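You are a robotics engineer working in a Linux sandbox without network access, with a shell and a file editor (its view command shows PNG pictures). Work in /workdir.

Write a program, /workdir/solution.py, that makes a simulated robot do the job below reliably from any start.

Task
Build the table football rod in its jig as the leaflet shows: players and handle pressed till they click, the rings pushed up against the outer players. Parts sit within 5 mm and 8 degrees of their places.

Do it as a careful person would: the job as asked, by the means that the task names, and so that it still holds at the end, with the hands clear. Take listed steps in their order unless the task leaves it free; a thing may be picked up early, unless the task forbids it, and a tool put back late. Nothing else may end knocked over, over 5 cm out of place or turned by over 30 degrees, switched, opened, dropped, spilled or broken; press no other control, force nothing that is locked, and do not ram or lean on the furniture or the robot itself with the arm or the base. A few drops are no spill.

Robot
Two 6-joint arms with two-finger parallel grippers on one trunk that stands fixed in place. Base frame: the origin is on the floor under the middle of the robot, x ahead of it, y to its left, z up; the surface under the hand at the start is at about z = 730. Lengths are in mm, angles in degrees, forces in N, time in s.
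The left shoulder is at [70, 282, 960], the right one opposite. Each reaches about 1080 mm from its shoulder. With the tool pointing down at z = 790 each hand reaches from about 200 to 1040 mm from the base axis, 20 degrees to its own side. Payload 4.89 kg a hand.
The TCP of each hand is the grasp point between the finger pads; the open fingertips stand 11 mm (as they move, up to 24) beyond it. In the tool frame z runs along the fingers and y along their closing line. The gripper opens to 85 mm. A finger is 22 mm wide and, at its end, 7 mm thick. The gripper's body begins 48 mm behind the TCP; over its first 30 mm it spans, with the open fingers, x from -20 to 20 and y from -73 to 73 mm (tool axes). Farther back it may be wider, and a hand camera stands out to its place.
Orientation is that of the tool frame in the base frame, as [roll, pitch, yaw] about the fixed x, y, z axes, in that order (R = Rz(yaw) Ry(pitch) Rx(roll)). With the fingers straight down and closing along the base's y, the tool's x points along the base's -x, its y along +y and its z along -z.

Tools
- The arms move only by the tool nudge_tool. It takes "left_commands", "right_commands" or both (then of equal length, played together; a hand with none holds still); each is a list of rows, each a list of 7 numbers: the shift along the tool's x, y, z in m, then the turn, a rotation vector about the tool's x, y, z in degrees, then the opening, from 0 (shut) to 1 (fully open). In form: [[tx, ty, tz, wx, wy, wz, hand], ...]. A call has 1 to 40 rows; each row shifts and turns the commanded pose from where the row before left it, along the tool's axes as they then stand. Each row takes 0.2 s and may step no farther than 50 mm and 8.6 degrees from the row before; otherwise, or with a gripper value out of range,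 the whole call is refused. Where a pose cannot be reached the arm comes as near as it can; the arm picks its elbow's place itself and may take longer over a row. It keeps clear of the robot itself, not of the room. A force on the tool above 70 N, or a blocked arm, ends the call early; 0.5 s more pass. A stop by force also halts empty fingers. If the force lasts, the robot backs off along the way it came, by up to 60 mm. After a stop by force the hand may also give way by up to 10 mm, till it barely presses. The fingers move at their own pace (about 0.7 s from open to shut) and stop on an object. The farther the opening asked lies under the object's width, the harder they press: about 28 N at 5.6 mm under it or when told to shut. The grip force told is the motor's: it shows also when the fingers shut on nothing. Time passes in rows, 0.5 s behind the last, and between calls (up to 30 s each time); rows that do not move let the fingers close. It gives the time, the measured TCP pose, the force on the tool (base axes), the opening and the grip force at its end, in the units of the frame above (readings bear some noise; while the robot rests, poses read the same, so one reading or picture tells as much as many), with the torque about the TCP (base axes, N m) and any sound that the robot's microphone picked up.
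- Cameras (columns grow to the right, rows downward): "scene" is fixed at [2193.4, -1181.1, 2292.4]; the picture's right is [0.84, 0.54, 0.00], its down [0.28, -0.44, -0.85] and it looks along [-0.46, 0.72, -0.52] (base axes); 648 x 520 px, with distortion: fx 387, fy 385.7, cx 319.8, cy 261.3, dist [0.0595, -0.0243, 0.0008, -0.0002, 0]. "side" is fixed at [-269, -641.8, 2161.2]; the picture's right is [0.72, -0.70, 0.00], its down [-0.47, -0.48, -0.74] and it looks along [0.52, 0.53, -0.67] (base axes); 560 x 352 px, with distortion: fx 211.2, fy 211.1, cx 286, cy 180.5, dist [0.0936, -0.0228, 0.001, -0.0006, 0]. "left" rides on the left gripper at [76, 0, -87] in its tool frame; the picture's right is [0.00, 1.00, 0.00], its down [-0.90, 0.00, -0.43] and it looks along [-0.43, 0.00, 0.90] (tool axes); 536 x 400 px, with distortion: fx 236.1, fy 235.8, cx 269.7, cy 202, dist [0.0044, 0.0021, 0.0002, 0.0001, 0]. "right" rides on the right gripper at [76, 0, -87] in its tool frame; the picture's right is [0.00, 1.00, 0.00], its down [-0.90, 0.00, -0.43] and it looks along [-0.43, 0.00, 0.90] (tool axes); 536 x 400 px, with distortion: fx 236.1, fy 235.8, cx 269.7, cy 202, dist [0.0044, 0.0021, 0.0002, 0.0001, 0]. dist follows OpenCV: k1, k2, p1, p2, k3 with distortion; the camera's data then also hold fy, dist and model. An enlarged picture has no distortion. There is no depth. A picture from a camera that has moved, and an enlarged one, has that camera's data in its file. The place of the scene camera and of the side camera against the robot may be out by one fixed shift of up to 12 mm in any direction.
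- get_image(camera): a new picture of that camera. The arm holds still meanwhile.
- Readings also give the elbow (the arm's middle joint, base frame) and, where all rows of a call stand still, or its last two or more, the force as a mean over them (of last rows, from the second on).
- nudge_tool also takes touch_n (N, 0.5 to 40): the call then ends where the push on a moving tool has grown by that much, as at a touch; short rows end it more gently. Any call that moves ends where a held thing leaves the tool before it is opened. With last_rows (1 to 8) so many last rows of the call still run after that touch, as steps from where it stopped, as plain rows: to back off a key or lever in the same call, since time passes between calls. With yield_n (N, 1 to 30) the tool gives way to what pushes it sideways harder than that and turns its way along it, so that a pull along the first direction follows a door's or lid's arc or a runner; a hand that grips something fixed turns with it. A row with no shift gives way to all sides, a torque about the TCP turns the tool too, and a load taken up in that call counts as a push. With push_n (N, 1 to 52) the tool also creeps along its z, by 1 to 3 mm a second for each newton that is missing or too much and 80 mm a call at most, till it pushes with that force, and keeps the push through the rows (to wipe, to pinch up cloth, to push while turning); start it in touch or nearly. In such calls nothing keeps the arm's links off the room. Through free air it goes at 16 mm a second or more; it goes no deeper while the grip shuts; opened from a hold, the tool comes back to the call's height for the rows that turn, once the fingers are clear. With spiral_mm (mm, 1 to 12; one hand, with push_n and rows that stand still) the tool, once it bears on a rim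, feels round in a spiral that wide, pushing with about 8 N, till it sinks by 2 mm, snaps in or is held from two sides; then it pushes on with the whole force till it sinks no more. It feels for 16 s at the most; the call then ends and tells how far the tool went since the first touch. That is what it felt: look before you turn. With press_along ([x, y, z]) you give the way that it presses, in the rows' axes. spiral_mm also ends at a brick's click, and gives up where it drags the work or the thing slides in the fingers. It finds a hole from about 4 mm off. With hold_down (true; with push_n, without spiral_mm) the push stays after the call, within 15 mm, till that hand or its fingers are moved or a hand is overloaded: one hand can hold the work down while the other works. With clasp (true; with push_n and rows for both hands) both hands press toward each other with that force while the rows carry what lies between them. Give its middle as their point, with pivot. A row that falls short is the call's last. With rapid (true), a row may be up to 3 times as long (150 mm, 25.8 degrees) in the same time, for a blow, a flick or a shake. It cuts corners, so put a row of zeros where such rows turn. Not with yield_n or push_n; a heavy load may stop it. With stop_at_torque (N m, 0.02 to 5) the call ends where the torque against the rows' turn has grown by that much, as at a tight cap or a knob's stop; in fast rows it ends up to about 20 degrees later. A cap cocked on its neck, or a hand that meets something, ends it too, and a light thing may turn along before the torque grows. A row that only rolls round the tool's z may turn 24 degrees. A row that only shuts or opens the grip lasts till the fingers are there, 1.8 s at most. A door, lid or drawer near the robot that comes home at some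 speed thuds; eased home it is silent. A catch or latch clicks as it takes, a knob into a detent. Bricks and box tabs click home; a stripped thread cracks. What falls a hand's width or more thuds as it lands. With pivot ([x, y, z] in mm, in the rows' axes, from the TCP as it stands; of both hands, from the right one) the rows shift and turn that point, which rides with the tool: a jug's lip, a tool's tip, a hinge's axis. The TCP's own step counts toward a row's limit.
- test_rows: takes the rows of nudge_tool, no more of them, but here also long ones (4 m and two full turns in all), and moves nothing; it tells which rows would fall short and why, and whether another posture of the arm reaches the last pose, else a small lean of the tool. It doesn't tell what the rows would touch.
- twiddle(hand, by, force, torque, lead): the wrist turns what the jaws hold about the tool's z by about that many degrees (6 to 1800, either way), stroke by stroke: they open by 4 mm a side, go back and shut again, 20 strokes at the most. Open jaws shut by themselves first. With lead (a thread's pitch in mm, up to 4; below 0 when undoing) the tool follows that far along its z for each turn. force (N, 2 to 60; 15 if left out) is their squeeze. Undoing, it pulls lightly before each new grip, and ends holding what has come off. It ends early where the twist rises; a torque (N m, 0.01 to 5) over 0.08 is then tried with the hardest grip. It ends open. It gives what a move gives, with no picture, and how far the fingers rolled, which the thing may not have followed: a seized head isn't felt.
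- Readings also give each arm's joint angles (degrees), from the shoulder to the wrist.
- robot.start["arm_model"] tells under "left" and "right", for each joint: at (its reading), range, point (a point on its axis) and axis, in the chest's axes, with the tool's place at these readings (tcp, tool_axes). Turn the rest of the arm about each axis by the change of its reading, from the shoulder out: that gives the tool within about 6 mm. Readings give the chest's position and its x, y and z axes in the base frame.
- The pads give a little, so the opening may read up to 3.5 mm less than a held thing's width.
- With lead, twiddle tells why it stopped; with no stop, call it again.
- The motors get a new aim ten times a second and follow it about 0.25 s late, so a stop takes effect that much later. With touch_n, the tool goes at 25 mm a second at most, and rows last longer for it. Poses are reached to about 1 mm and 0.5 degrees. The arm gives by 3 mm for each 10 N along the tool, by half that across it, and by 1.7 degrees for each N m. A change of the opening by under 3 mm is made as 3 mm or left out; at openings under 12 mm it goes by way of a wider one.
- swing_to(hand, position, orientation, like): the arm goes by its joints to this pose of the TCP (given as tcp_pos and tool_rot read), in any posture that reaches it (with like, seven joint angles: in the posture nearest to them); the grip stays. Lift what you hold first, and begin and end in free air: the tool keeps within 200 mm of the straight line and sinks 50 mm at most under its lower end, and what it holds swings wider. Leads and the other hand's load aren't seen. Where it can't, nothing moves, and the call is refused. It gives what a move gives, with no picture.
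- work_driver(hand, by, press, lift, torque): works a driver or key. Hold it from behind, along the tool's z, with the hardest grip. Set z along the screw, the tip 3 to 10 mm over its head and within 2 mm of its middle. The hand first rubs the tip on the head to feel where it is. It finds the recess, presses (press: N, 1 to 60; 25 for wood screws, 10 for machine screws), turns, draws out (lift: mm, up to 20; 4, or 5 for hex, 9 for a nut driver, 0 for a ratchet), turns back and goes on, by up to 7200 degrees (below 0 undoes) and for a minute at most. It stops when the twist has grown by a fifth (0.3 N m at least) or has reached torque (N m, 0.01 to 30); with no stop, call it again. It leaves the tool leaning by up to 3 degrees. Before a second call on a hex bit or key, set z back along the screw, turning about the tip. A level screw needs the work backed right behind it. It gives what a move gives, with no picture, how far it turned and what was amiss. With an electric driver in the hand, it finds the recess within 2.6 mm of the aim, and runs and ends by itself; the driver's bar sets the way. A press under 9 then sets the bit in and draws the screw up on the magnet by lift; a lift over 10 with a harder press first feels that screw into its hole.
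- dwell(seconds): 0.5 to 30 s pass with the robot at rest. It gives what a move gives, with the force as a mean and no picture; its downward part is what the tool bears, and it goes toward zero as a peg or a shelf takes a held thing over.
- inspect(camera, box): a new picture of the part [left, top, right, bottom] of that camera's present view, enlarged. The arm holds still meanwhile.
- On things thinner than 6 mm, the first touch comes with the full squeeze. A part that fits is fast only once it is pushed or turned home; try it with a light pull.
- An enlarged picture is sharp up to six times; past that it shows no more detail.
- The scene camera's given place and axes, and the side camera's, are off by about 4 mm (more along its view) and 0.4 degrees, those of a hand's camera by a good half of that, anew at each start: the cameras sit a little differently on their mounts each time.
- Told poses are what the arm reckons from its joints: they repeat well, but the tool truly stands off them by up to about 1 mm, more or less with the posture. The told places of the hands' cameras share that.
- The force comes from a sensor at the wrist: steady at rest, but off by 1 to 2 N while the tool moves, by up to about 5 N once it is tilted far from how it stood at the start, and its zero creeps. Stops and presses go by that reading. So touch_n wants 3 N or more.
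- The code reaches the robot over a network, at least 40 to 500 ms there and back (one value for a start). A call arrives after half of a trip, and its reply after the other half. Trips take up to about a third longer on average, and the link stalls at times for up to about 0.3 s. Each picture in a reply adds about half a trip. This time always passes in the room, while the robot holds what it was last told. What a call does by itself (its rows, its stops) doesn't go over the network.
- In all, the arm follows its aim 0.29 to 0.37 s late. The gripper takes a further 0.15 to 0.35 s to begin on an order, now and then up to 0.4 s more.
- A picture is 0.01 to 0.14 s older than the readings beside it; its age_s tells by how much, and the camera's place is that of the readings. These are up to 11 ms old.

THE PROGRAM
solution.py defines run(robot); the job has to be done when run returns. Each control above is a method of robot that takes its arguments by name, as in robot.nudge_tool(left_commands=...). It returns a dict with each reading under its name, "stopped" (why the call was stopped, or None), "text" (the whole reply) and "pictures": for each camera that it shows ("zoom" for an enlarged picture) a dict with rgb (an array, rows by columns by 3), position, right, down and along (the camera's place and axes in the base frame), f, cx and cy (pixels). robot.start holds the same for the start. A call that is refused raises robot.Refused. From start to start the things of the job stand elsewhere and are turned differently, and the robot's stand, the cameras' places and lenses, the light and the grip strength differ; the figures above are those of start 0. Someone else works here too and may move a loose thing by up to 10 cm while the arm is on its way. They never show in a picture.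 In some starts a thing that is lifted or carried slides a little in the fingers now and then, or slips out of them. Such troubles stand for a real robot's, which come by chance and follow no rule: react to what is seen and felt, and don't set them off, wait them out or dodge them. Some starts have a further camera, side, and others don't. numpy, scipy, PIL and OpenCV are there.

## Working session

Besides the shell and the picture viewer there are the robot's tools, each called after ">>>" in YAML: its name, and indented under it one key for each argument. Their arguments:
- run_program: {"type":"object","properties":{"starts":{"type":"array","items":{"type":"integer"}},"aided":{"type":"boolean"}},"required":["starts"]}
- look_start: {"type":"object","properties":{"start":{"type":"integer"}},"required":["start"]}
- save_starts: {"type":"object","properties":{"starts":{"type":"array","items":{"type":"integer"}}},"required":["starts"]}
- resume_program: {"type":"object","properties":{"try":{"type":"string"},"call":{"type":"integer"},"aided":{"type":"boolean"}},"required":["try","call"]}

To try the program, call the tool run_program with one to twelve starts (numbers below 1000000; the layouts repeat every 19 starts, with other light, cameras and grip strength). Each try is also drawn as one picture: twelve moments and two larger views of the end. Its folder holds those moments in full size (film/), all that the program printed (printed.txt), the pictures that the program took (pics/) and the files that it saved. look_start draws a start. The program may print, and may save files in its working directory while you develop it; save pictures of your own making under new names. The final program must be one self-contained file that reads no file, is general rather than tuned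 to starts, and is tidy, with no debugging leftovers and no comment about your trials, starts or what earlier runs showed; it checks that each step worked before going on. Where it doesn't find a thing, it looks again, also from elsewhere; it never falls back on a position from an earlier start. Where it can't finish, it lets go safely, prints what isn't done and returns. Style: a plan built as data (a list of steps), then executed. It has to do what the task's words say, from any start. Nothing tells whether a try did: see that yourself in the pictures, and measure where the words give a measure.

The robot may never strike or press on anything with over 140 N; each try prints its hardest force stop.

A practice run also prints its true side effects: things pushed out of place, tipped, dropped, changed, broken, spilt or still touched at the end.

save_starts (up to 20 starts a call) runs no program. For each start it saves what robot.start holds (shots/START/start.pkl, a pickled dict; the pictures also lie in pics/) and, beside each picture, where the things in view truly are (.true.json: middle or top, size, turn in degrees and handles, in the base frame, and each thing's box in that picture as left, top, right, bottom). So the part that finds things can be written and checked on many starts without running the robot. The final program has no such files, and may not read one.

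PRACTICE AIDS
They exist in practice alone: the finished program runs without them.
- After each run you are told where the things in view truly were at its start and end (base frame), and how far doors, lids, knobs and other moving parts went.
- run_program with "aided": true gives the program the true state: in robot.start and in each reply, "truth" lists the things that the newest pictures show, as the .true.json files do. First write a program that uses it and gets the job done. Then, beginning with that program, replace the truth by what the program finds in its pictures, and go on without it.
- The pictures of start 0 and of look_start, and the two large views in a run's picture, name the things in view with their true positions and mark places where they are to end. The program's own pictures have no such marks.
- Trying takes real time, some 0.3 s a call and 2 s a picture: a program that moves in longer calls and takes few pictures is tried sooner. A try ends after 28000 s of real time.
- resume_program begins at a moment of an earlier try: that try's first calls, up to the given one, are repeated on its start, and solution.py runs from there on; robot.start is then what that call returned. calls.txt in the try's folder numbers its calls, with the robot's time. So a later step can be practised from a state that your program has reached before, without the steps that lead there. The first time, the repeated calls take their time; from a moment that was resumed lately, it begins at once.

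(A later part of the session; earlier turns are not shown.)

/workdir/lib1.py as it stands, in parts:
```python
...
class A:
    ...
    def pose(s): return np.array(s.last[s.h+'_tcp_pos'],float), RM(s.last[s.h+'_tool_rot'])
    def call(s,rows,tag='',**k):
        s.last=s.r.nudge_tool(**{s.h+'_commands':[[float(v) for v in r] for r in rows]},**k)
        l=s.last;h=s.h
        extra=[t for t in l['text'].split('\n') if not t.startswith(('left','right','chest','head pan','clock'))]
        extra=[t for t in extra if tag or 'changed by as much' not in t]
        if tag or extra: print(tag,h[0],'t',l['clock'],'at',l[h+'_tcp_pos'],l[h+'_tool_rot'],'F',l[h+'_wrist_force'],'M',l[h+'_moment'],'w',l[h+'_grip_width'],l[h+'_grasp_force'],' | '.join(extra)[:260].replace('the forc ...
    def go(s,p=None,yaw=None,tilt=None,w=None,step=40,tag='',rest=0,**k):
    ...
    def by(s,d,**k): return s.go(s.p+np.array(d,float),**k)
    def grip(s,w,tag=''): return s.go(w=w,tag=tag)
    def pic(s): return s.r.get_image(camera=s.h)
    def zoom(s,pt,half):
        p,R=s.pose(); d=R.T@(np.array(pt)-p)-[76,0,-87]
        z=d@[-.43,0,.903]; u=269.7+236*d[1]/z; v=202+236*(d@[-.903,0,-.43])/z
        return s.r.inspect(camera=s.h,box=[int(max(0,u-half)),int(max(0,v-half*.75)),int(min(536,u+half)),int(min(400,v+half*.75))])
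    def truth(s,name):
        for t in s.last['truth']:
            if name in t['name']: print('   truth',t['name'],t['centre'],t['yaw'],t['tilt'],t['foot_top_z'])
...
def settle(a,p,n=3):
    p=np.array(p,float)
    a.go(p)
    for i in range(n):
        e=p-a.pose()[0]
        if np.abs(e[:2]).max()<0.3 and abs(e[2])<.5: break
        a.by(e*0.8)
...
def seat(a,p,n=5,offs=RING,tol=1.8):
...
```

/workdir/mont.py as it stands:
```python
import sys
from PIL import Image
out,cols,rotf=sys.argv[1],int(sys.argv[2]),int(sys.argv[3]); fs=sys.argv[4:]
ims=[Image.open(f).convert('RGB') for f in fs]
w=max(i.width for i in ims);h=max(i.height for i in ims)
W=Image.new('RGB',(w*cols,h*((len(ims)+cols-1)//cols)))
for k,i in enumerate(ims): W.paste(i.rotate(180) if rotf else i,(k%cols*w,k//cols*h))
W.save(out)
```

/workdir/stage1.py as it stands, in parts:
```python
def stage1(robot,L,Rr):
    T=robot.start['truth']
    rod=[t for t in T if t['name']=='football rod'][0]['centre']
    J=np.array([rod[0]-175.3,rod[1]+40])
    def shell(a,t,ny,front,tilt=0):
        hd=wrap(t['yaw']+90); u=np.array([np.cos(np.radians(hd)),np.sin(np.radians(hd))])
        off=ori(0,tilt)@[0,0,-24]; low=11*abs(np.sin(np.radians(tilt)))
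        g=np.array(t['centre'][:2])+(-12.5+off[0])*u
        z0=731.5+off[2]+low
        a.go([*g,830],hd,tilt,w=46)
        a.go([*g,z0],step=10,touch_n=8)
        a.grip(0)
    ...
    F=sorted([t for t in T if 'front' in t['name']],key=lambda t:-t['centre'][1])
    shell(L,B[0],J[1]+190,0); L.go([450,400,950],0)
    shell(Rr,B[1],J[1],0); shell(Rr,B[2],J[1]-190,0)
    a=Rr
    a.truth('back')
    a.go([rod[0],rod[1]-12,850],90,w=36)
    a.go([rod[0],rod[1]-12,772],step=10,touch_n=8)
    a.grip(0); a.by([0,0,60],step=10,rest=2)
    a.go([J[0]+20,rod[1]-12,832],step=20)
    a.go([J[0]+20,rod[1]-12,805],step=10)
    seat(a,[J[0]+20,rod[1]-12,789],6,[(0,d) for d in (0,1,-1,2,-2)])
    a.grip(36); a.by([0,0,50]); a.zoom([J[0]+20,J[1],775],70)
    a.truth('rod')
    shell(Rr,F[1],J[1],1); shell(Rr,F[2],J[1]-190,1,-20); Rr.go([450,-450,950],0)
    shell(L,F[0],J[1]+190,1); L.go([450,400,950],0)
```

View /workdir/v/a.png

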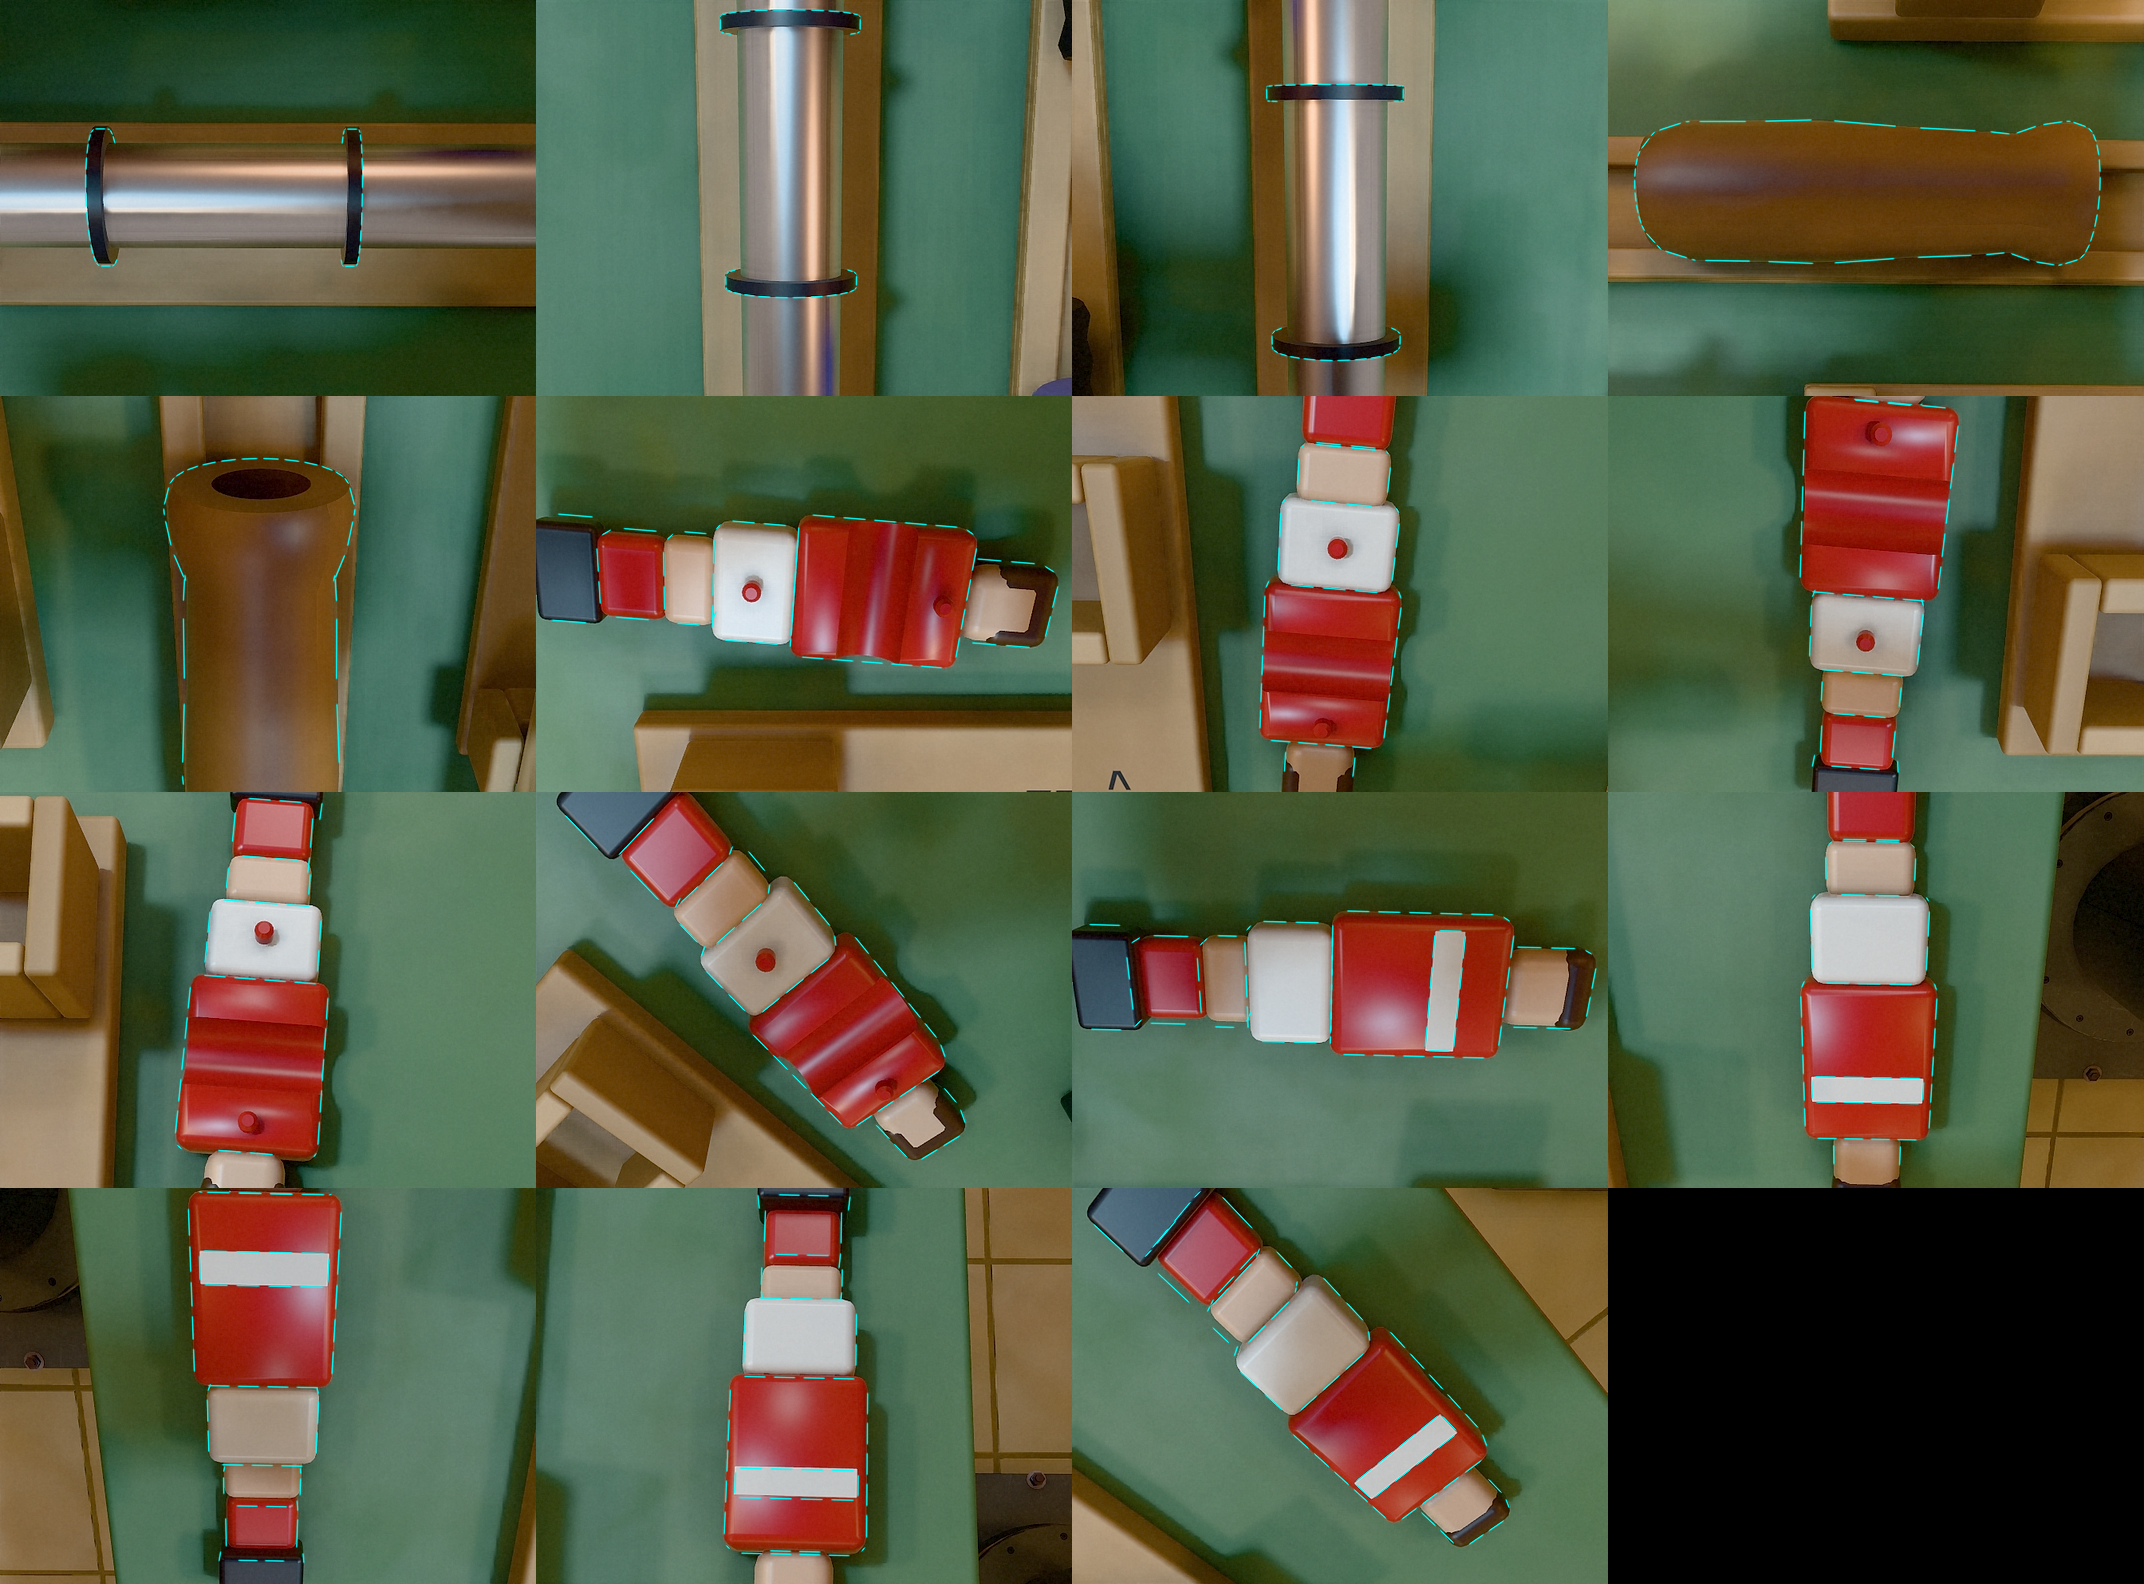

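```bash
cd /workdir; python3 - <<'EOF'
s=open('stage1.py').read()
s=s.replace("J=np.array([rod[0]-175.3,rod[1]+40])","J=np.array([rod[0]-176,rod[1]+39.5])")
s=s.replace("a.go([J[0]+20,rod[1]-12,832],step=20)","a.go([J[0]+20,rod[1]-7,832],step=20)").replace("a.go([J[0]+20,rod[1]-12,805],step=10)","a.go([J[0]+20,rod[1]-7,805],step=10)").replace("seat(a,[J[0]+20,rod[1]-12,789]","seat(a,[J[0]+20,rod[1]-7,789]")
open('stage1.py','w').write(s)
EOF
cat lib1.py stage1.py > solution.py; cat >> solution.py <<'EOF'
def run(robot):
    L=A(robot,'left'); R=A(robot,'right')
    L.go([450,400,1000],0); R.go([450,-300,1000],0)
    stage1(robot,L,R)
    R.go([450,-200,950],0); R.pic(); R.truth('')
EOF
```

```text
(no output)
```

>>> run_program:
  starts: [1]
  aided: true

```text
start 1: the program ran to its end; ended at 228 s after 133 calls; force stops 0; side effects: none; picture: runs/014_start1/film.png
truly, at the start (base frame, mm): player back shell middle [395.0, 318.0, 739.0], turned -118.0 degrees; player back shell middle [344.0, -220.0, 739.0], turned -4.0 degrees; player back shell middle [558.0, -427.0, 739.0], turned 103.0 degrees; football rod middle [631.0, -80.0, 758.0], turned 0.0 degrees; spacer middle [572.0, 74.0, 749.0], turned 0.0 degrees; buffer middle [572.0, -74.0, 751.0], turned 91.0 degrees; spacer middle [572.0, 149.0, 749.0], turned 0.0 degrees; buffer middle [572.0, -139.0, 751.0], turned -90.0 degrees; bearing middle [572.0, 5.0, 753.0], turned 180.0 degrees; player front shell middle [325.0, 133.0, 737.0], turned 11.0 degrees; player front shell middle [307.0, -75.0, 737.0], turned -1.0 degrees; player front shell middle [323.0, -465.0, 737.0], turned 11.0 degrees; rod handle middle [572.0, -255.0, 750.0], turned -2.0 degrees; leaflet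 middle [770.0, -185.0, 863.0], turned -92.0 degrees
truly, at the end (base frame, mm): player back shell middle [456.0, 149.0, 770.0], turned -90.0 degrees; player back shell middle [456.0, -40.0, 770.0], turned -90.0 degrees; player back shell middle [456.0, -230.0, 770.0], turned -90.0 degrees; football rod middle [475.0, -75.0, 775.0], turned 0.0 degrees; spacer middle [572.0, 74.0, 749.0], turned 0.0 degrees; buffer middle [572.0, -74.0, 751.0], turned 91.0 degrees; spacer middle [572.0, 149.0, 749.0], turned 0.0 degrees; buffer middle [572.0, -139.0, 751.0], turned -90.0 degrees; bearing middle [572.0, 5.0, 753.0], turned 180.0 degrees; player front shell middle [456.0, 149.0, 782.0], turned -90.0 degrees; player front shell middle [456.0, -40.0, 782.0], turned -90.0 degrees; player front shell middle [456.0, -230.0, 782.0], turned -90.0 degrees; rod handle middle [572.0, -255.0, 750.0], turned -2.0 degrees; leaflet middle [770.0, -185.0, 863.0], turned -92.0 degrees
40.4, 813.2] [179.9, 0.1, -179.9] F [-0.7, -2.2, 19.9] M [-0.15, 0.09, 0.03] w 0.0 14.7 heard: snap
press r t 138.0 at [469.6, -40.3, 813.1] [179.7, 0.2, -179.9] F [-1.9, -0.9, 26.9] M [-0.11, 0.13, 0.04] w 0.0 15.2 
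  seat [0 0] [-0.4  0.   3.7]
  seat [1.1 0. ] [ 1.5 -0.1  0.8]
touch r t 174.3 at [468.5, -230.3, 814.5] [-180.0, 0.1, 179.9] F [0.5, -0.6, 0.5] M [0.13, 0.01, -0.01] w 0.0 15.2 stopped in row 10 (right hand): touch
press r t 176.1 at [468.7, -230.3, 814.3] [-180.0, 0.2, 179.9] F [-0.7, -1.1, 7.3] M [0.12, 0.04, -0.02] w 0.0 14.7 
press r t 177.9 at [468.9, -230.2, 814.2] [-179.9, 0.3, 179.9] F [-2.7, -1.4, 15.4] M [0.1, 0.02, -0.03] w 0.0 15.3 
press r t 179.7 at [469.3, -230.4, 812.9] [-179.9, 0.2, 179.9] F [-1.9, -2.1, 20.7] M [0.1, 0.12, -0.01] w 0.0 15.1 heard: snap
press r t 181.5 at [469.6, -230.2, 812.8] [-179.9, 0.2, 179.9] F [-3.6, -2.4, 28.8] M [0.06, 0.19, -0.01] w 0.0 15.2 
  seat [0 0] [ 0.3 -0.1  0.6]
touch l t 212.9 at [468.1, 149.6, 814.0] [179.9, -0.1, -179.9] F [0.0, -0.2, 1.4] M [0.01, -0.02, 0.03] w 0.0 14.9 stopped in row 10 (left hand): touch
press l t 214.7 at [468.4, 149.5, 813.8] [179.9, 0.0, -179.9] F [-0.9, 0.1, 8.6] M [0.03, 0.0, 0.04] w 0.0 14.5 
press l t 216.5 at [468.5, 149.3, 813.6] [179.9, 0.0, -179.9] F [-2.8, 0.8, 16.4] M [0.06, 0.01, 0.04] w 0.0 15.0 
press l t 218.3 at [468.8, 149.2, 812.6] [179.9, -0.1, -179.9] F [-3.9, 1.7, 21.8] M [0.06, 0.1, 0.0] w 0.0 15.1 heard: snap
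press l t 220.1 at [469.0, 149.2, 812.5] [179.9, 0.0, -179.9] F [-3.2, 2.4, 29.1] M [0.06, 0.11, 0.01] w 0.0 15.0 
   truth player back shell [456.0, 149.0, 770.0] -90.0 0 [761.0, 779.0]
   truth player back shell [456.0, -40.0, 770.0] -90.0 0 [761.0, 779.0]
   truth player back shell [456.0, -230.0, 770.0] -90.0 0 [761.0, 779.0]
   truth football rod [475.0, -75.0, 775.0] 0.0 90 [762.0, 787.0]
   truth spacer [572.0, 74.0, 749.0] 0.0 90 [733.0, 764.0]
   truth buffer [572.0, -74.0, 751.0] 91.0 90 [734.0, 768.0]
   truth spacer [572.0, 149.0, 749.0] 0.0 90 [733.0, 764.0]
   truth buffer [572.0, -139.0, 751.0] -90.0 90 [734.0, 768.0]
   truth bearing [572.0, 5.0, 753.0] 180.0 90 [735.0, 771.0]
   truth player front shell [456.0, 149.0, 782.0] -90.0 0 [775.0, 789.0]
   truth player front shell [456.0, -40.0, 782.0] -90.0 0 [775.0, 789.0]
   truth player front shell [456.0, -230.0, 782.0] -90.0 0 [775.0, 789.0]
   truth rod handle [572.0, -255.0, 750.0] -2.0 90 [734.0, 766.0]
   truth leaflet [770.0, -185.0, 863.0] -92.0 0 [730.0, 995.0]
```

```bash
cd /workdir; cat lib1.py > solution.py; cat >> solution.py <<'EOF'
def run(robot):
    L=A(robot,'left'); R=A(robot,'right')
    X,Y,Z=475.2,-40.7,775
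    def ring(a,side,y,z,D,Ln,final,off=(0,0),name=''):
        yaw=90*side
        back=max(0,12-Ln/2)   # fingers' middle outward of ring's middle
        g=np.array([572,y-.6+side*back,z+15])
        a.go([*a.p[:2],max(a.p[2],860)]); a.go([*g[:2],860],yaw,w=D+16)
        a.go(g+[0,0,25]); a.go(g,step=10,touch_n=8); a.grip(0,'grip'); a.by([0,0,60],step=20); a.truth(name)
        end=Y+(265 if side>0 else -335)
        p=np.array([X+off[0],end+side*(Ln/2+back+5),Z+15+off[1]])
        a.go([*p[:2],830]); settle(a,p); a.zoom([X,end,Z],80); a.truth(name)
        a.by([0,-side*15,0],step=2,touch_n=5,tag='thread')
        if a.last['stopped']:
            a.call([[0,0,0,0,0,0,a.g]]*3,'spiral',push_n=12,spiral_mm=4,press_along=[1,0,0])
            print(a.last['text'][-600:])
            a.p=a.pose()[0]
        for i in range(4):
            tgt=Y+side*(final+Ln/2+back)
            a.go([a.p[0],tgt-side*3,a.p[2]],step=5,touch_n=8+6*i,rest=2,tag='slide')
            if abs(a.pose()[0][1]-tgt)<1.5: break
        a.go(rest=3,tag='rest')
        a.grip(D+16); a.by([0,0,60],step=20); a.zoom([X,end,Z],120); a.truth(name); a.truth('football')
    R.go([450,-450,950],-90)
    ring(L,1,149,749,30,12,207,name='spacer')
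    ring(L,1,-74,751,34,28,219,name='buffer')
    L.go([450,450,950])
    ring(R,-1,74,749,30,12,207,(2.5,-1.5),name='spacer')
    ring(R,-1,-139,751,34,28,219,(-1,1),name='buffer')
    ring(R,-1,5,753,36,20,247,name='bearing')
EOF
```

```text
(no output)
```

>>> resume_program:
  try: "014_start1"
  call: 132
  aided: true

```text
start 1: the program ran to its end; ended at 434 s after 108 calls; force stops 0; side effects: none; picture: runs/015_start1/film.png
truly, at the start (base frame, mm): player back shell middle [395.0, 318.0, 739.0], turned -118.0 degrees; player back shell middle [344.0, -220.0, 739.0], turned -4.0 degrees; player back shell middle [558.0, -427.0, 739.0], turned 103.0 degrees; football rod middle [631.0, -80.0, 758.0], turned 0.0 degrees; spacer middle [572.0, 74.0, 749.0], turned 0.0 degrees; buffer middle [572.0, -74.0, 751.0], turned 91.0 degrees; spacer middle [572.0, 149.0, 749.0], turned 0.0 degrees; buffer middle [572.0, -139.0, 751.0], turned -90.0 degrees; bearing middle [572.0, 5.0, 753.0], turned 180.0 degrees; player front shell middle [325.0, 133.0, 737.0], turned 11.0 degrees; player front shell middle [307.0, -75.0, 737.0], turned -1.0 degrees; player front shell middle [323.0, -465.0, 737.0], turned 11.0 degrees; rod handle middle [572.0, -255.0, 750.0], turned -2.0 degrees; leaflet middle [770.0, -185.0, 863.0], turned -92.0 degrees
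truly, at the end (base frame, mm): player back shell middle [456.0, 150.0, 770.0], turned -90.0 degrees; player back shell middle [456.0, -39.0, 770.0], turned -90.0 degrees; player back shell middle [456.0, -230.0, 770.0], turned -90.0 degrees; football rod middle [475.0, -73.0, 775.0], turned 0.0 degrees; spacer middle [485.0, -392.0, 736.0], turned 8.0 degrees; buffer middle [470.0, 236.0, 746.0], turned 4.0 degrees; spacer middle [475.0, 179.0, 774.0], turned 0.0 degrees; buffer middle [475.0, -270.0, 774.0], turned 0.0 degrees; bearing middle [475.0, -294.0, 774.0], turned 0.0 degrees; player front shell middle [456.0, 150.0, 782.0], turned -90.0 degrees; player front shell middle [456.0, -39.0, 782.0], turned -90.0 degrees; player front shell middle [456.0, -230.0, 782.0], turned -90.0 degrees; rod handle middle [572.0, -255.0, 750.0], turned -2.0 degrees; leaflet middle [770.0, -185.0, 863.0], turned -92.0 degrees
4, 0.01] w 33.3 24.7 
slide r t 389.3 at [476.5, -269.9, 790.5] [-179.0, -0.2, 90.2] F [-0.3, -0.5, -1.0] M [0.09, -0.07, 0.01] w 33.3 24.6 
slide r t 390.7 at [476.5, -269.9, 790.5] [-179.0, -0.2, 90.2] F [0.0, 0.0, -0.9] M [0.02, -0.03, 0.01] w 33.3 25.1 
rest r t 392.2 at [476.5, -269.9, 790.5] [-179.0, -0.2, 90.2] F [-0.2, -0.4, -0.7] M [0.07, -0.05, 0.01] w 33.3 24.5 
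   truth buffer [470.0, 236.0, 746.0] 4.0 90 [726.0, 767.0]
   truth buffer [476.0, -270.0, 774.0] 0.0 90 [757.0, 791.0]
   truth football rod [475.0, -73.0, 775.0] 0.0 90 [762.0, 787.0]
resync [-1.5  0.9 -1.1]
grip r t 403.5 at [572.7, 2.2, 768.6] [-179.2, -0.2, 90.1] F [2.0, -0.1, 1.8] M [0.03, -0.15, 0.0] w 36.0 24.7 
   truth bearing [572.0, 5.0, 812.0] -6.0 90 [793.0, 830.0]
resync [ 2.4 -0.4  1.2]
   truth bearing [475.0, -389.0, 774.0] -5.0 90 [756.0, 792.0]
thread r t 414.1 at [475.1, -385.6, 789.3] [-179.0, -0.2, 90.1] F [-0.6, -2.1, -0.4] M [0.09, -0.08, 0.0] w 35.7 25.1 stopped in row 6 (right hand): touch
spiral r t 424.1 at [475.6, -305.8, 789.6] [-179.0, -0.2, 90.2] F [-0.7, -0.5, -0.8] M [0.11, -0.12, -0.02] w 35.7 24.8 the right tool went since the first touch: [0.5, 79.9, 0.1]
81.0, 1378.0]
right_tcp_pos: [475.6, -305.8, 789.6]
right_tool_rot: [-179.0, -0.2, 90.2]
right_wrist_force: [-0.7, -0.5, -0.8]
right_mean force: [-0.34, -1.56, -0.38]
right_moment: [0.11, -0.12, -0.02]
right_grip_width: 35.7
right_grasp_force: 24.8
right_joint angles: [-2.8, 15.4, 0.0, 133.8, 148.2, 89.9, 87.0]
right_elbow: [173.0, -419.0, 1369.8]
right joints allow a turn about the tool's z of: [80.0, -260.0]
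the right tool went since the first touch: [0.5, 79.9, 0.1]
chest position: [0.0, 0.1, 959.9]
chest axes: [[1.0, 0.0, 0.0], [0.0, 1.0, 0.0], [0.0, 0.0, 1.0]]
head pan, tilt: [-6.5, 57.9]
slide r t 425.7 at [475.5, -296.5, 789.6] [-179.0, -0.2, 90.2] F [0.1, -0.7, 0.1] M [0.11, -0.02, -0.02] w 35.7 24.7 
slide r t 427.1 at [475.5, -296.5, 789.6] [-179.0, -0.2, 90.2] F [0.1, -0.7, 0.0] M [0.13, -0.03, -0.02] w 35.7 25.2 
slide r t 428.5 at [475.5, -296.5, 789.6] [-179.0, -0.2, 90.2] F [0.2, -0.5, -0.1] M [0.1, -0.01, -0.02] w 35.7 24.9 
slide r t 429.9 at [475.5, -296.5, 789.6] [-179.0, -0.2, 90.2] F [0.3, -0.6, -0.1] M [0.11, 0.01, -0.02] w 35.7 24.5 
rest r t 431.5 at [475.5, -296.5, 789.6] [-179.0, -0.2, 90.2] F [0.2, -0.7, -0.2] M [0.12, -0.01, -0.03] w 35.7 25.0 
   truth bearing [475.0, -294.0, 774.0] 0.0 90 [755.0, 793.0]
   truth football rod [475.0, -73.0, 775.0] 0.0 90 [762.0, 787.0]
```

```bash
cd /workdir; cat runs/015_start1/printed.txt | cut -c1-260; ls runs/015_start1/pics; P=runs/015_start1/pics; python3 mont.py v/m.png 4 0 $P/*zoom.png
```

```text
grip l t 239.6 at [571.5, 154.3, 764.6] [-179.9, -0.3, -89.9] F [0.3, -0.1, 0.6] M [0.0, 0.05, 0.03] w 29.7 24.7 
   truth spacer [572.0, 74.0, 749.0] 0.0 90 [733.0, 764.0]
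   truth spacer [571.0, 149.0, 809.0] 0.0 90 [793.0, 825.0]
   truth spacer [572.0, 74.0, 749.0] 0.0 90 [733.0, 764.0]
   truth spacer [475.0, 235.0, 775.0] 7.0 90 [759.0, 790.0]
thread l t 249.1 at [474.8, 226.1, 789.6] [180.0, -0.1, -90.0] F [0.2, 0.0, 0.2] M [-0.02, 0.05, 0.02] w 29.7 24.8 
slide l t 252.5 at [474.8, 177.3, 789.7] [-180.0, 0.4, -90.0] F [0.2, 6.5, 0.8] M [0.13, 0.0, 0.01] w 29.7 24.8 
rest l t 254.1 at [474.8, 177.3, 789.7] [-180.0, 0.4, -90.0] F [0.4, 6.6, 0.8] M [0.11, 0.03, 0.0] w 29.7 24.6 
   truth spacer [572.0, 74.0, 749.0] 0.0 90 [733.0, 764.0]
   truth spacer [475.0, 173.0, 776.0] -17.0 88 [759.0, 792.0]
   truth football rod [475.0, -76.0, 775.0] 1.0 90 [762.0, 788.0]
grip l t 265.1 at [572.0, -75.0, 767.3] [-179.9, -0.1, -90.0] F [0.4, -0.1, 1.2] M [0.01, 0.03, 0.04] w 30.0 24.7 
   truth buffer [572.0, -74.0, 811.0] -171.0 90 [794.0, 828.0]
   truth buffer [572.0, -139.0, 751.0] -90.0 90 [734.0, 768.0]
   truth buffer [475.0, 245.0, 773.0] -171.0 90 [756.0, 790.0]
   truth buffer [572.0, -139.0, 751.0] -90.0 90 [734.0, 768.0]
thread l t 275.3 at [474.9, 235.9, 789.6] [-179.9, -0.1, -90.1] F [0.2, 0.6, 0.3] M [0.05, 0.02, 0.02] w 30.0 24.3 stopped in row 7 (left hand): touch
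spiral l t 292.7 at [474.6, 235.6, 789.0] [-179.1, 0.0, -90.1] F [0.7, 6.5, -0.4] M [0.15, -0.01, -0.02] w 30.0 25.1 the left tool went since the first touch: [-0.3, -0.1, -0.8]
1364.9]
right_tcp_pos: [449.7, -450.0, 948.9]
right_tool_rot: [179.7, -0.3, 90.0]
right_wrist_force: [0.2, 0.2, -0.3]
right_mean force: [0.11, 0.13, -0.14]
right_moment: [-0.01, 0.0, 0.0]
right_grip_width: 39.9
right_grasp_force: 0.1
right_joint angles: [-24.7, -10.7, 0.0, 129.1, 118.6, 89.6, 65.3]
right_elbow: [-8.9, -380.9, 1378.0]
left joints allow a turn about the tool's z of: [270.0, -70.0]
the left tool went since the first touch: [-0.3, -0.1, -0.8]
chest position: [0.0, 0.2, 959.9]
chest axes: [[1.0, 0.0, -0.0001], [0.0, 1.0, -0.0002], [0.0001, 0.0002, 1.0]]
head pan, tilt: [-6.5, 57.9]
slide l t 293.8 at [474.6, 235.5, 788.6] [-179.6, 0.1, -90.1] F [0.6, 2.5, -1.2] M [0.02, -0.02, 0.02] w 30.0 24.3 stopped in row 2 (left hand): touch
slide l t 295.0 at [474.6, 235.2, 788.8] [-179.6, 0.1, -90.1] F [0.6, 2.1, -1.3] M [0.01, 0.02, 0.01] w 29.7 24.9 stopped in row 3 (left hand): touch
slide l t 296.3 at [474.4, 234.5, 788.8] [-179.6, 0.4, -90.1] F [0.3, 0.7, -0.4] M [0.04, 0.03, 0.03] w 29.7 24.6 stopped in row 4 (left hand): touch
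slide l t 297.7 at [474.8, 233.2, 789.2] [-179.7, 0.5, -90.2] F [0.1, 0.2, 0.1] M [-0.03, 0.01, 0.03] w 30.0 24.6 stopped in row 4 (left hand): touch
rest l t 299.3 at [474.0, 233.4, 789.1] [-179.7, 0.1, -90.1] F [0.3, -0.2, 0.0] M [0.02, 0.04, 0.03] w 30.0 24.8 
   truth buffer [474.0, 228.0, 751.0] 86.0 115 [729.0, 773.0]
   truth buffer [572.0, -139.0, 751.0] -90.0 90 [734.0, 768.0]
   truth football rod [475.0, -77.0, 775.0] 0.0 90 [762.0, 787.0]
resync [-0.2  1.4  2.9]
grip r t 314.5 at [572.6, 67.7, 764.2] [179.7, -0.3, 90.0] F [0.0, -0.2, -0.4] M [0.03, -0.02, 0.0] w 29.7 24.2 
   truth spacer [572.0, 74.0, 809.0] 0.0 90 [793.0, 824.0]
   truth spacer [474.0, 174.0, 774.0] 0.0 90 [756.0, 792.0]
resync [-0.6  0.4 -2.7]
   truth spacer [477.0, -386.0, 774.0] 0.0 90 [758.0, 789.0]
   truth spacer [474.0, 174.0, 774.0] 0.0 90 [756.0, 792.0]
thread r t 325.2 at [477.7, -385.3, 788.6] [179.7, -0.3, 90.0] F [0.3, -2.2, -0.2] M [0.12, -0.04, 0.0] w 29.7 24.8 stopped in row 7 (right hand): touch
spiral r t 342.6 at [477.3, -385.4, 789.4] [-179.5, 0.1, 90.0] F [0.1, -6.9, -2.2] M [0.02, -0.04, 0.0] w 29.7 24.9 the right tool went since the first touch: [-0.5, 0.2, 0.8]
, 1378.0]
right_tcp_pos: [477.3, -385.4, 789.4]
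right_tool_rot: [-179.5, 0.1, 90.0]
right_wrist_force: [0.1, -6.9, -2.2]
right_mean force: [-0.24, -8.32, -0.59]
right_moment: [0.02, -0.04, 0.0]
right_grip_width: 29.7
right_grasp_force: 24.9
right_joint angles: [-13.7, 14.1, 0.0, 136.0, 149.6, 90.2, 76.3]
right_elbow: [162.0, -438.0, 1372.1]
right joints allow a turn about the tool's z of: [90.0, -250.0]
the right tool went since the first touch: [-0.5, 0.2, 0.8]
chest position: [0.0, 0.0, 959.9]
chest axes: [[1.0, 0.0, 0.0], [0.0, 1.0, 0.0002], [0.0, -0.0002, 1.0]]
head pan, tilt: [-6.5, 57.9]
slide r t 343.7 at [477.8, -384.7, 789.5] [180.0, -0.1, 90.1] F [-0.3, -2.6, -1.0] M [0.05, -0.04, 0.02] w 30.0 24.3 stopped in row 3 (right hand): touch
slide r t 345.0 at [478.3, -383.2, 790.0] [179.9, 0.2, 90.2] F [0.2, -0.9, 0.0] M [0.14, 0.02, 0.02] w 30.0 24.6 stopped in row 3 (right hand): touch
slide r t 346.3 at [478.4, -381.4, 790.1] [179.8, 0.1, 90.4] F [0.0, -0.1, -0.7] M [0.03, -0.04, 0.0] w 29.7 24.7 stopped in row 4 (right hand): touch
slide r t 348.1 at [478.5, -369.5, 790.3] [179.6, 0.2, 90.0] F [-0.2, -0.2, 0.3] M [0.02, -0.02, 0.0] w 29.1 25.3 stopped in row 6 (right hand): touch
rest r t 349.8 at [478.6, -370.0, 790.3] [179.6, -0.3, 90.0] F [-0.3, -0.3, -0.4] M [0.06, -0.04, 0.01] w 29.1 25.0 
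   truth spacer [485.0, -392.0, 736.0] 8.0 180 [730.0, 742.0]
   truth spacer [475.0, 179.0, 774.0] 0.0 90 [756.0, 792.0]
   truth football rod [476.0, -73.0, 775.0] 0.0 90 [762.0, 787.0]
resync [ 0.1 -1.4  1.9]
grip r t 360.9 at [572.6, -139.4, 766.9] [179.5, -0.3, 90.0] F [-0.7, -0.2, 0.2] M [0.02, -0.11, -0.02] w 29.7 24.4 
   truth buffer [470.0, 236.0, 746.0] 4.0 90 [726.0, 767.0]
   truth buffer [571.0, -139.0, 811.0] -178.0 90 [794.0, 828.0]
   truth buffer [470.0, 236.0, 746.0] 4.0 90 [726.0, 767.0]
   truth buffer [474.0, -394.0, 775.0] 177.0 90 [758.0, 792.0]
thread r t 370.7 at [474.0, -387.1, 791.0] [179.8, -0.2, 90.0] F [0.5, -1.3, -0.3] M [0.0, -0.03, -0.03] w 29.7 24.5 stopped in row 7 (right hand): touch
spiral r t 383.7 at [476.6, -307.2, 790.2] [-179.0, -0.2, 90.2] F [-0.3, -0.3, -0.7] M [0.05, -0.07, -0.02] w 33.3 24.4 the right tool went since the first touch: [2.4, 80.0, -0.8]
1.0, 1378.0]
right_tcp_pos: [476.6, -307.2, 790.2]
right_tool_rot: [-179.0, -0.2, 90.2]
right_wrist_force: [-0.3, -0.3, -0.7]
right_mean force: [-0.66, -3.24, -0.14]
right_moment: [0.05, -0.07, -0.02]
right_grip_width: 33.3
right_grasp_force: 24.4
right_joint angles: [-3.0, 15.3, 0.0, 133.6, 148.0, 89.9, 86.8]
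right_elbow: [173.0, -418.8, 1369.9]
right joints allow a turn about the tool's z of: [80.0, -260.0]
the right tool went since the first touch: [2.4, 80.0, -0.8]
chest position: [0.0, 0.1, 959.9]
chest axes: [[1.0, 0.0, 0.0], [0.0, 1.0, 0.0], [0.0, 0.0, 1.0]]
head pan, tilt: [-6.5, 57.9]
slide r t 386.5 at [476.5, -269.9, 790.5] [-179.0, -0.2, 90.2] F [0.0, -0.4, -0.9] M [0.07, -0.03, 0.01] w 33.3 25.2 
slide r t 387.9 at [476.5, -269.9, 790.5] [-179.0, -0.2, 90.2] F [0.0, -0.4, -0.7] M [0.08, -0.04, 0.01] w 33.3 24.7 
slide r t 389.3 at [476.5, -269.9, 790.5] [-179.0, -0.2, 90.2] F [-0.3, -0.5, -1.0] M [0.09, -0.07, 0.01] w 33.3 24.6 
slide r t 390.7 at [476.5, -269.9, 790.5] [-179.0, -0.2, 90.2] F [0.0, 0.0, -0.9] M [0.02, -0.03, 0.01] w 33.3 25.1 
rest r t 392.2 at [476.5, -269.9, 790.5] [-179.0, -0.2, 90.2] F [-0.2, -0.4, -0.7] M [0.07, -0.05, 0.01] w 33.3 24.5 
   truth buffer [470.0, 236.0, 746.0] 4.0 90 [726.0, 767.0]
   truth buffer [476.0, -270.0, 774.0] 0.0 90 [757.0, 791.0]
   truth football rod [475.0, -73.0, 775.0] 0.0 90 [762.0, 787.0]
resync [-1.5  0.9 -1.1]
grip r t 403.5 at [572.7, 2.2, 768.6] [-179.2, -0.2, 90.1] F [2.0, -0.1, 1.8] M [0.03, -0.15, 0.0] w 36.0 24.7 
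   truth bearing [572.0, 5.0, 812.0] -6.0 90 [793.0, 830.0]
resync [ 2.4 -0.4  1.2]
   truth bearing [475.0, -389.0, 774.0] -5.0 90 [756.0, 792.0]
thread r t 414.1 at [475.1, -385.6, 789.3] [-179.0, -0.2, 90.1] F [-0.6, -2.1, -0.4] M [0.09, -0.08, 0.0] w 35.7 25.1 stopped in row 6 (right hand): touch
spiral r t 424.1 at [475.6, -305.8, 789.6] [-179.0, -0.2, 90.2] F [-0.7, -0.5, -0.8] M [0.11, -0.12, -0.02] w 35.7 24.8 the right tool went since the first touch: [0.5, 79.9, 0.1]
81.0, 1378.0]
right_tcp_pos: [475.6, -305.8, 789.6]
right_tool_rot: [-179.0, -0.2, 90.2]
right_wrist_force: [-0.7, -0.5, -0.8]
right_mean force: [-0.34, -1.56, -0.38]
right_moment: [0.11, -0.12, -0.02]
right_grip_width: 35.7
right_grasp_force: 24.8
right_joint angles: [-2.8, 15.4, 0.0, 133.8, 148.2, 89.9, 87.0]
right_elbow: [173.0, -419.0, 1369.8]
right joints allow a turn about the tool's z of: [80.0, -260.0]
the right tool went since the first touch: [0.5, 79.9, 0.1]
chest position: [0.0, 0.1, 959.9]
chest axes: [[1.0, 0.0, 0.0], [0.0, 1.0, 0.0], [0.0, 0.0, 1.0]]
head pan, tilt: [-6.5, 57.9]
slide r t 425.7 at [475.5, -296.5, 789.6] [-179.0, -0.2, 90.2] F [0.1, -0.7, 0.1] M [0.11, -0.02, -0.02] w 35.7 24.7 
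slide r t 427.1 at [475.5, -296.5, 789.6] [-179.0, -0.2, 90.2] F [0.1, -0.7, 0.0] M [0.13, -0.03, -0.02] w 35.7 25.2 
slide r t 428.5 at [475.5, -296.5, 789.6] [-179.0, -0.2, 90.2] F [0.2, -0.5, -0.1] M [0.1, -0.01, -0.02] w 35.7 24.9 
slide r t 429.9 at [475.5, -296.5, 789.6] [-179.0, -0.2, 90.2] F [0.3, -0.6, -0.1] M [0.11, 0.01, -0.02] w 35.7 24.5 
rest r t 431.5 at [475.5, -296.5, 789.6] [-179.0, -0.2, 90.2] F [0.2, -0.7, -0.2] M [0.12, -0.01, -0.03] w 35.7 25.0 
   truth bearing [475.0, -294.0, 774.0] 0.0 90 [755.0, 793.0]
   truth football rod [475.0, -73.0, 775.0] 0.0 90 [762.0, 787.0]
178_zoom.json
178_zoom.png
184_zoom.json
184_zoom.png
198_zoom.json
198_zoom.png
209_zoom.json
209_zoom.png
223_zoom.json
223_zoom.png
234_zoom.json
234_zoom.png
247_zoom.json
247_zoom.png
258_zoom.json
258_zoom.png
271_zoom.json
271_zoom.png
282_zoom.json
282_zoom.png
```

View /workdir/v/m.png

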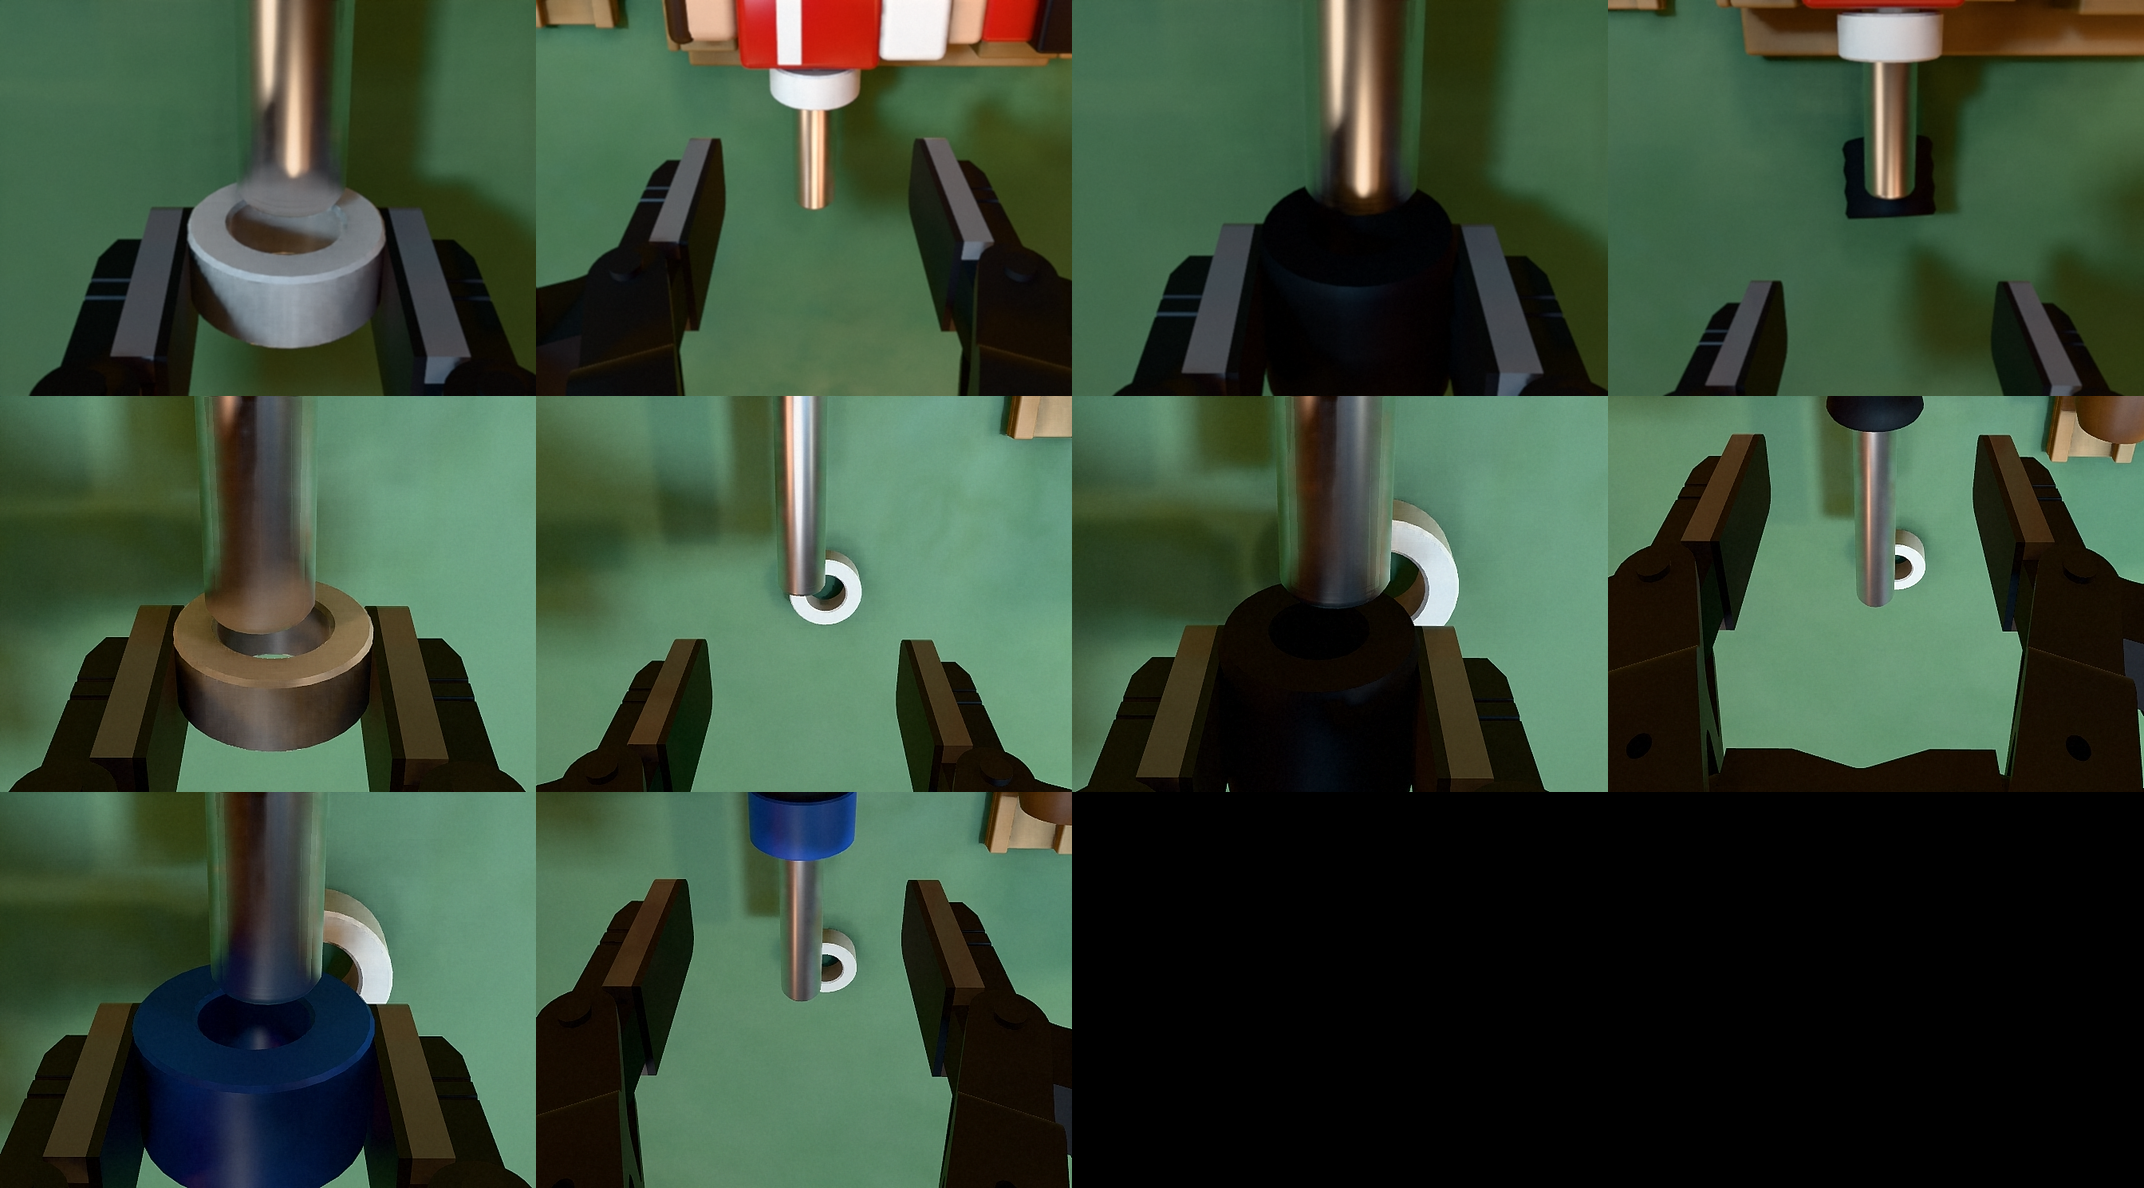

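```bash
cd /workdir; cat lib1.py > solution.py; cat >> solution.py <<'EOF'
def run(robot):
    L=A(robot,'left'); R=A(robot,'right')
    X,Y,Z=475.2,-40.7,775
    def sync(a):
        p,Rm=a.pose(); a.p=p; a.R=Rm
    def ring(a,side,y,z,D,Ln,final,w,offs,name='',back=0,N=12):
        yaw=90*side
        g=np.array([572,y-.6+side*back,z+15])
        sync(a); a.go([*a.p[:2],max(a.p[2],860)]); a.go([*g[:2],860],yaw,w=D+16)
        settle(a,g+[0,0,25]); a.go(g,step=10); a.grip(w,'grip'); a.by([0,0,60],step=20,tag='lift'); a.truth(name)
        end=Y+(265 if side>0 else -335)
        for off in offs:
            p=np.array([X+off[0],end+side*(Ln/2+back+5),Z+15+off[1]])
            if off is offs[0]: a.go([*p[:2],830])
            settle(a,p); p0=a.pose()[0]
            a.by([0,-side*16,0],step=2,touch_n=N)
            l=a.last; print('   off',off,np.round(p0-[X,0,Z+15],1)[::2],'stopped' if l['stopped'] else 'IN',np.round(a.pose()[0]-p,1),l[a.h+'_wrist_force'],l[a.h+'_grip_width'])
            if off is offs[-1]: break
            if l['stopped']: sync(a)
            a.go([a.p[0],p[1],a.p[2]],step=5)
        if not a.last['stopped']:
            tgt=Y+side*(final+Ln/2+back)
            a.go([a.p[0],tgt+side*8,a.p[2]],step=5,touch_n=15,rest=2,tag='slide')
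            a.go([a.p[0],tgt-side*4,a.p[2]],step=2,touch_n=8,rest=2,tag='slide')
        a.grip(D+16); a.by([0,0,60],step=20); a.truth(name); a.truth('football')
    R.go([450,-450,950],-90)
    O=[(0,0),(1,0),(-1,0),(0,1),(0,-1),(1.7,0),(-1.7,0),(0,1.7),(0,-1.7),(2.4,0),(-2.4,0),(0,0.01)]
    ring(R,-1,74,749,30,12,207,0,O,name='spacer',back=4)
    ring(R,-1,-139,751,34,28,219,31.5,O,name='buffer')
    ring(R,-1,5,753,36,20,247,0,O,name='bearing')
EOF
```

```text
(no output)
```

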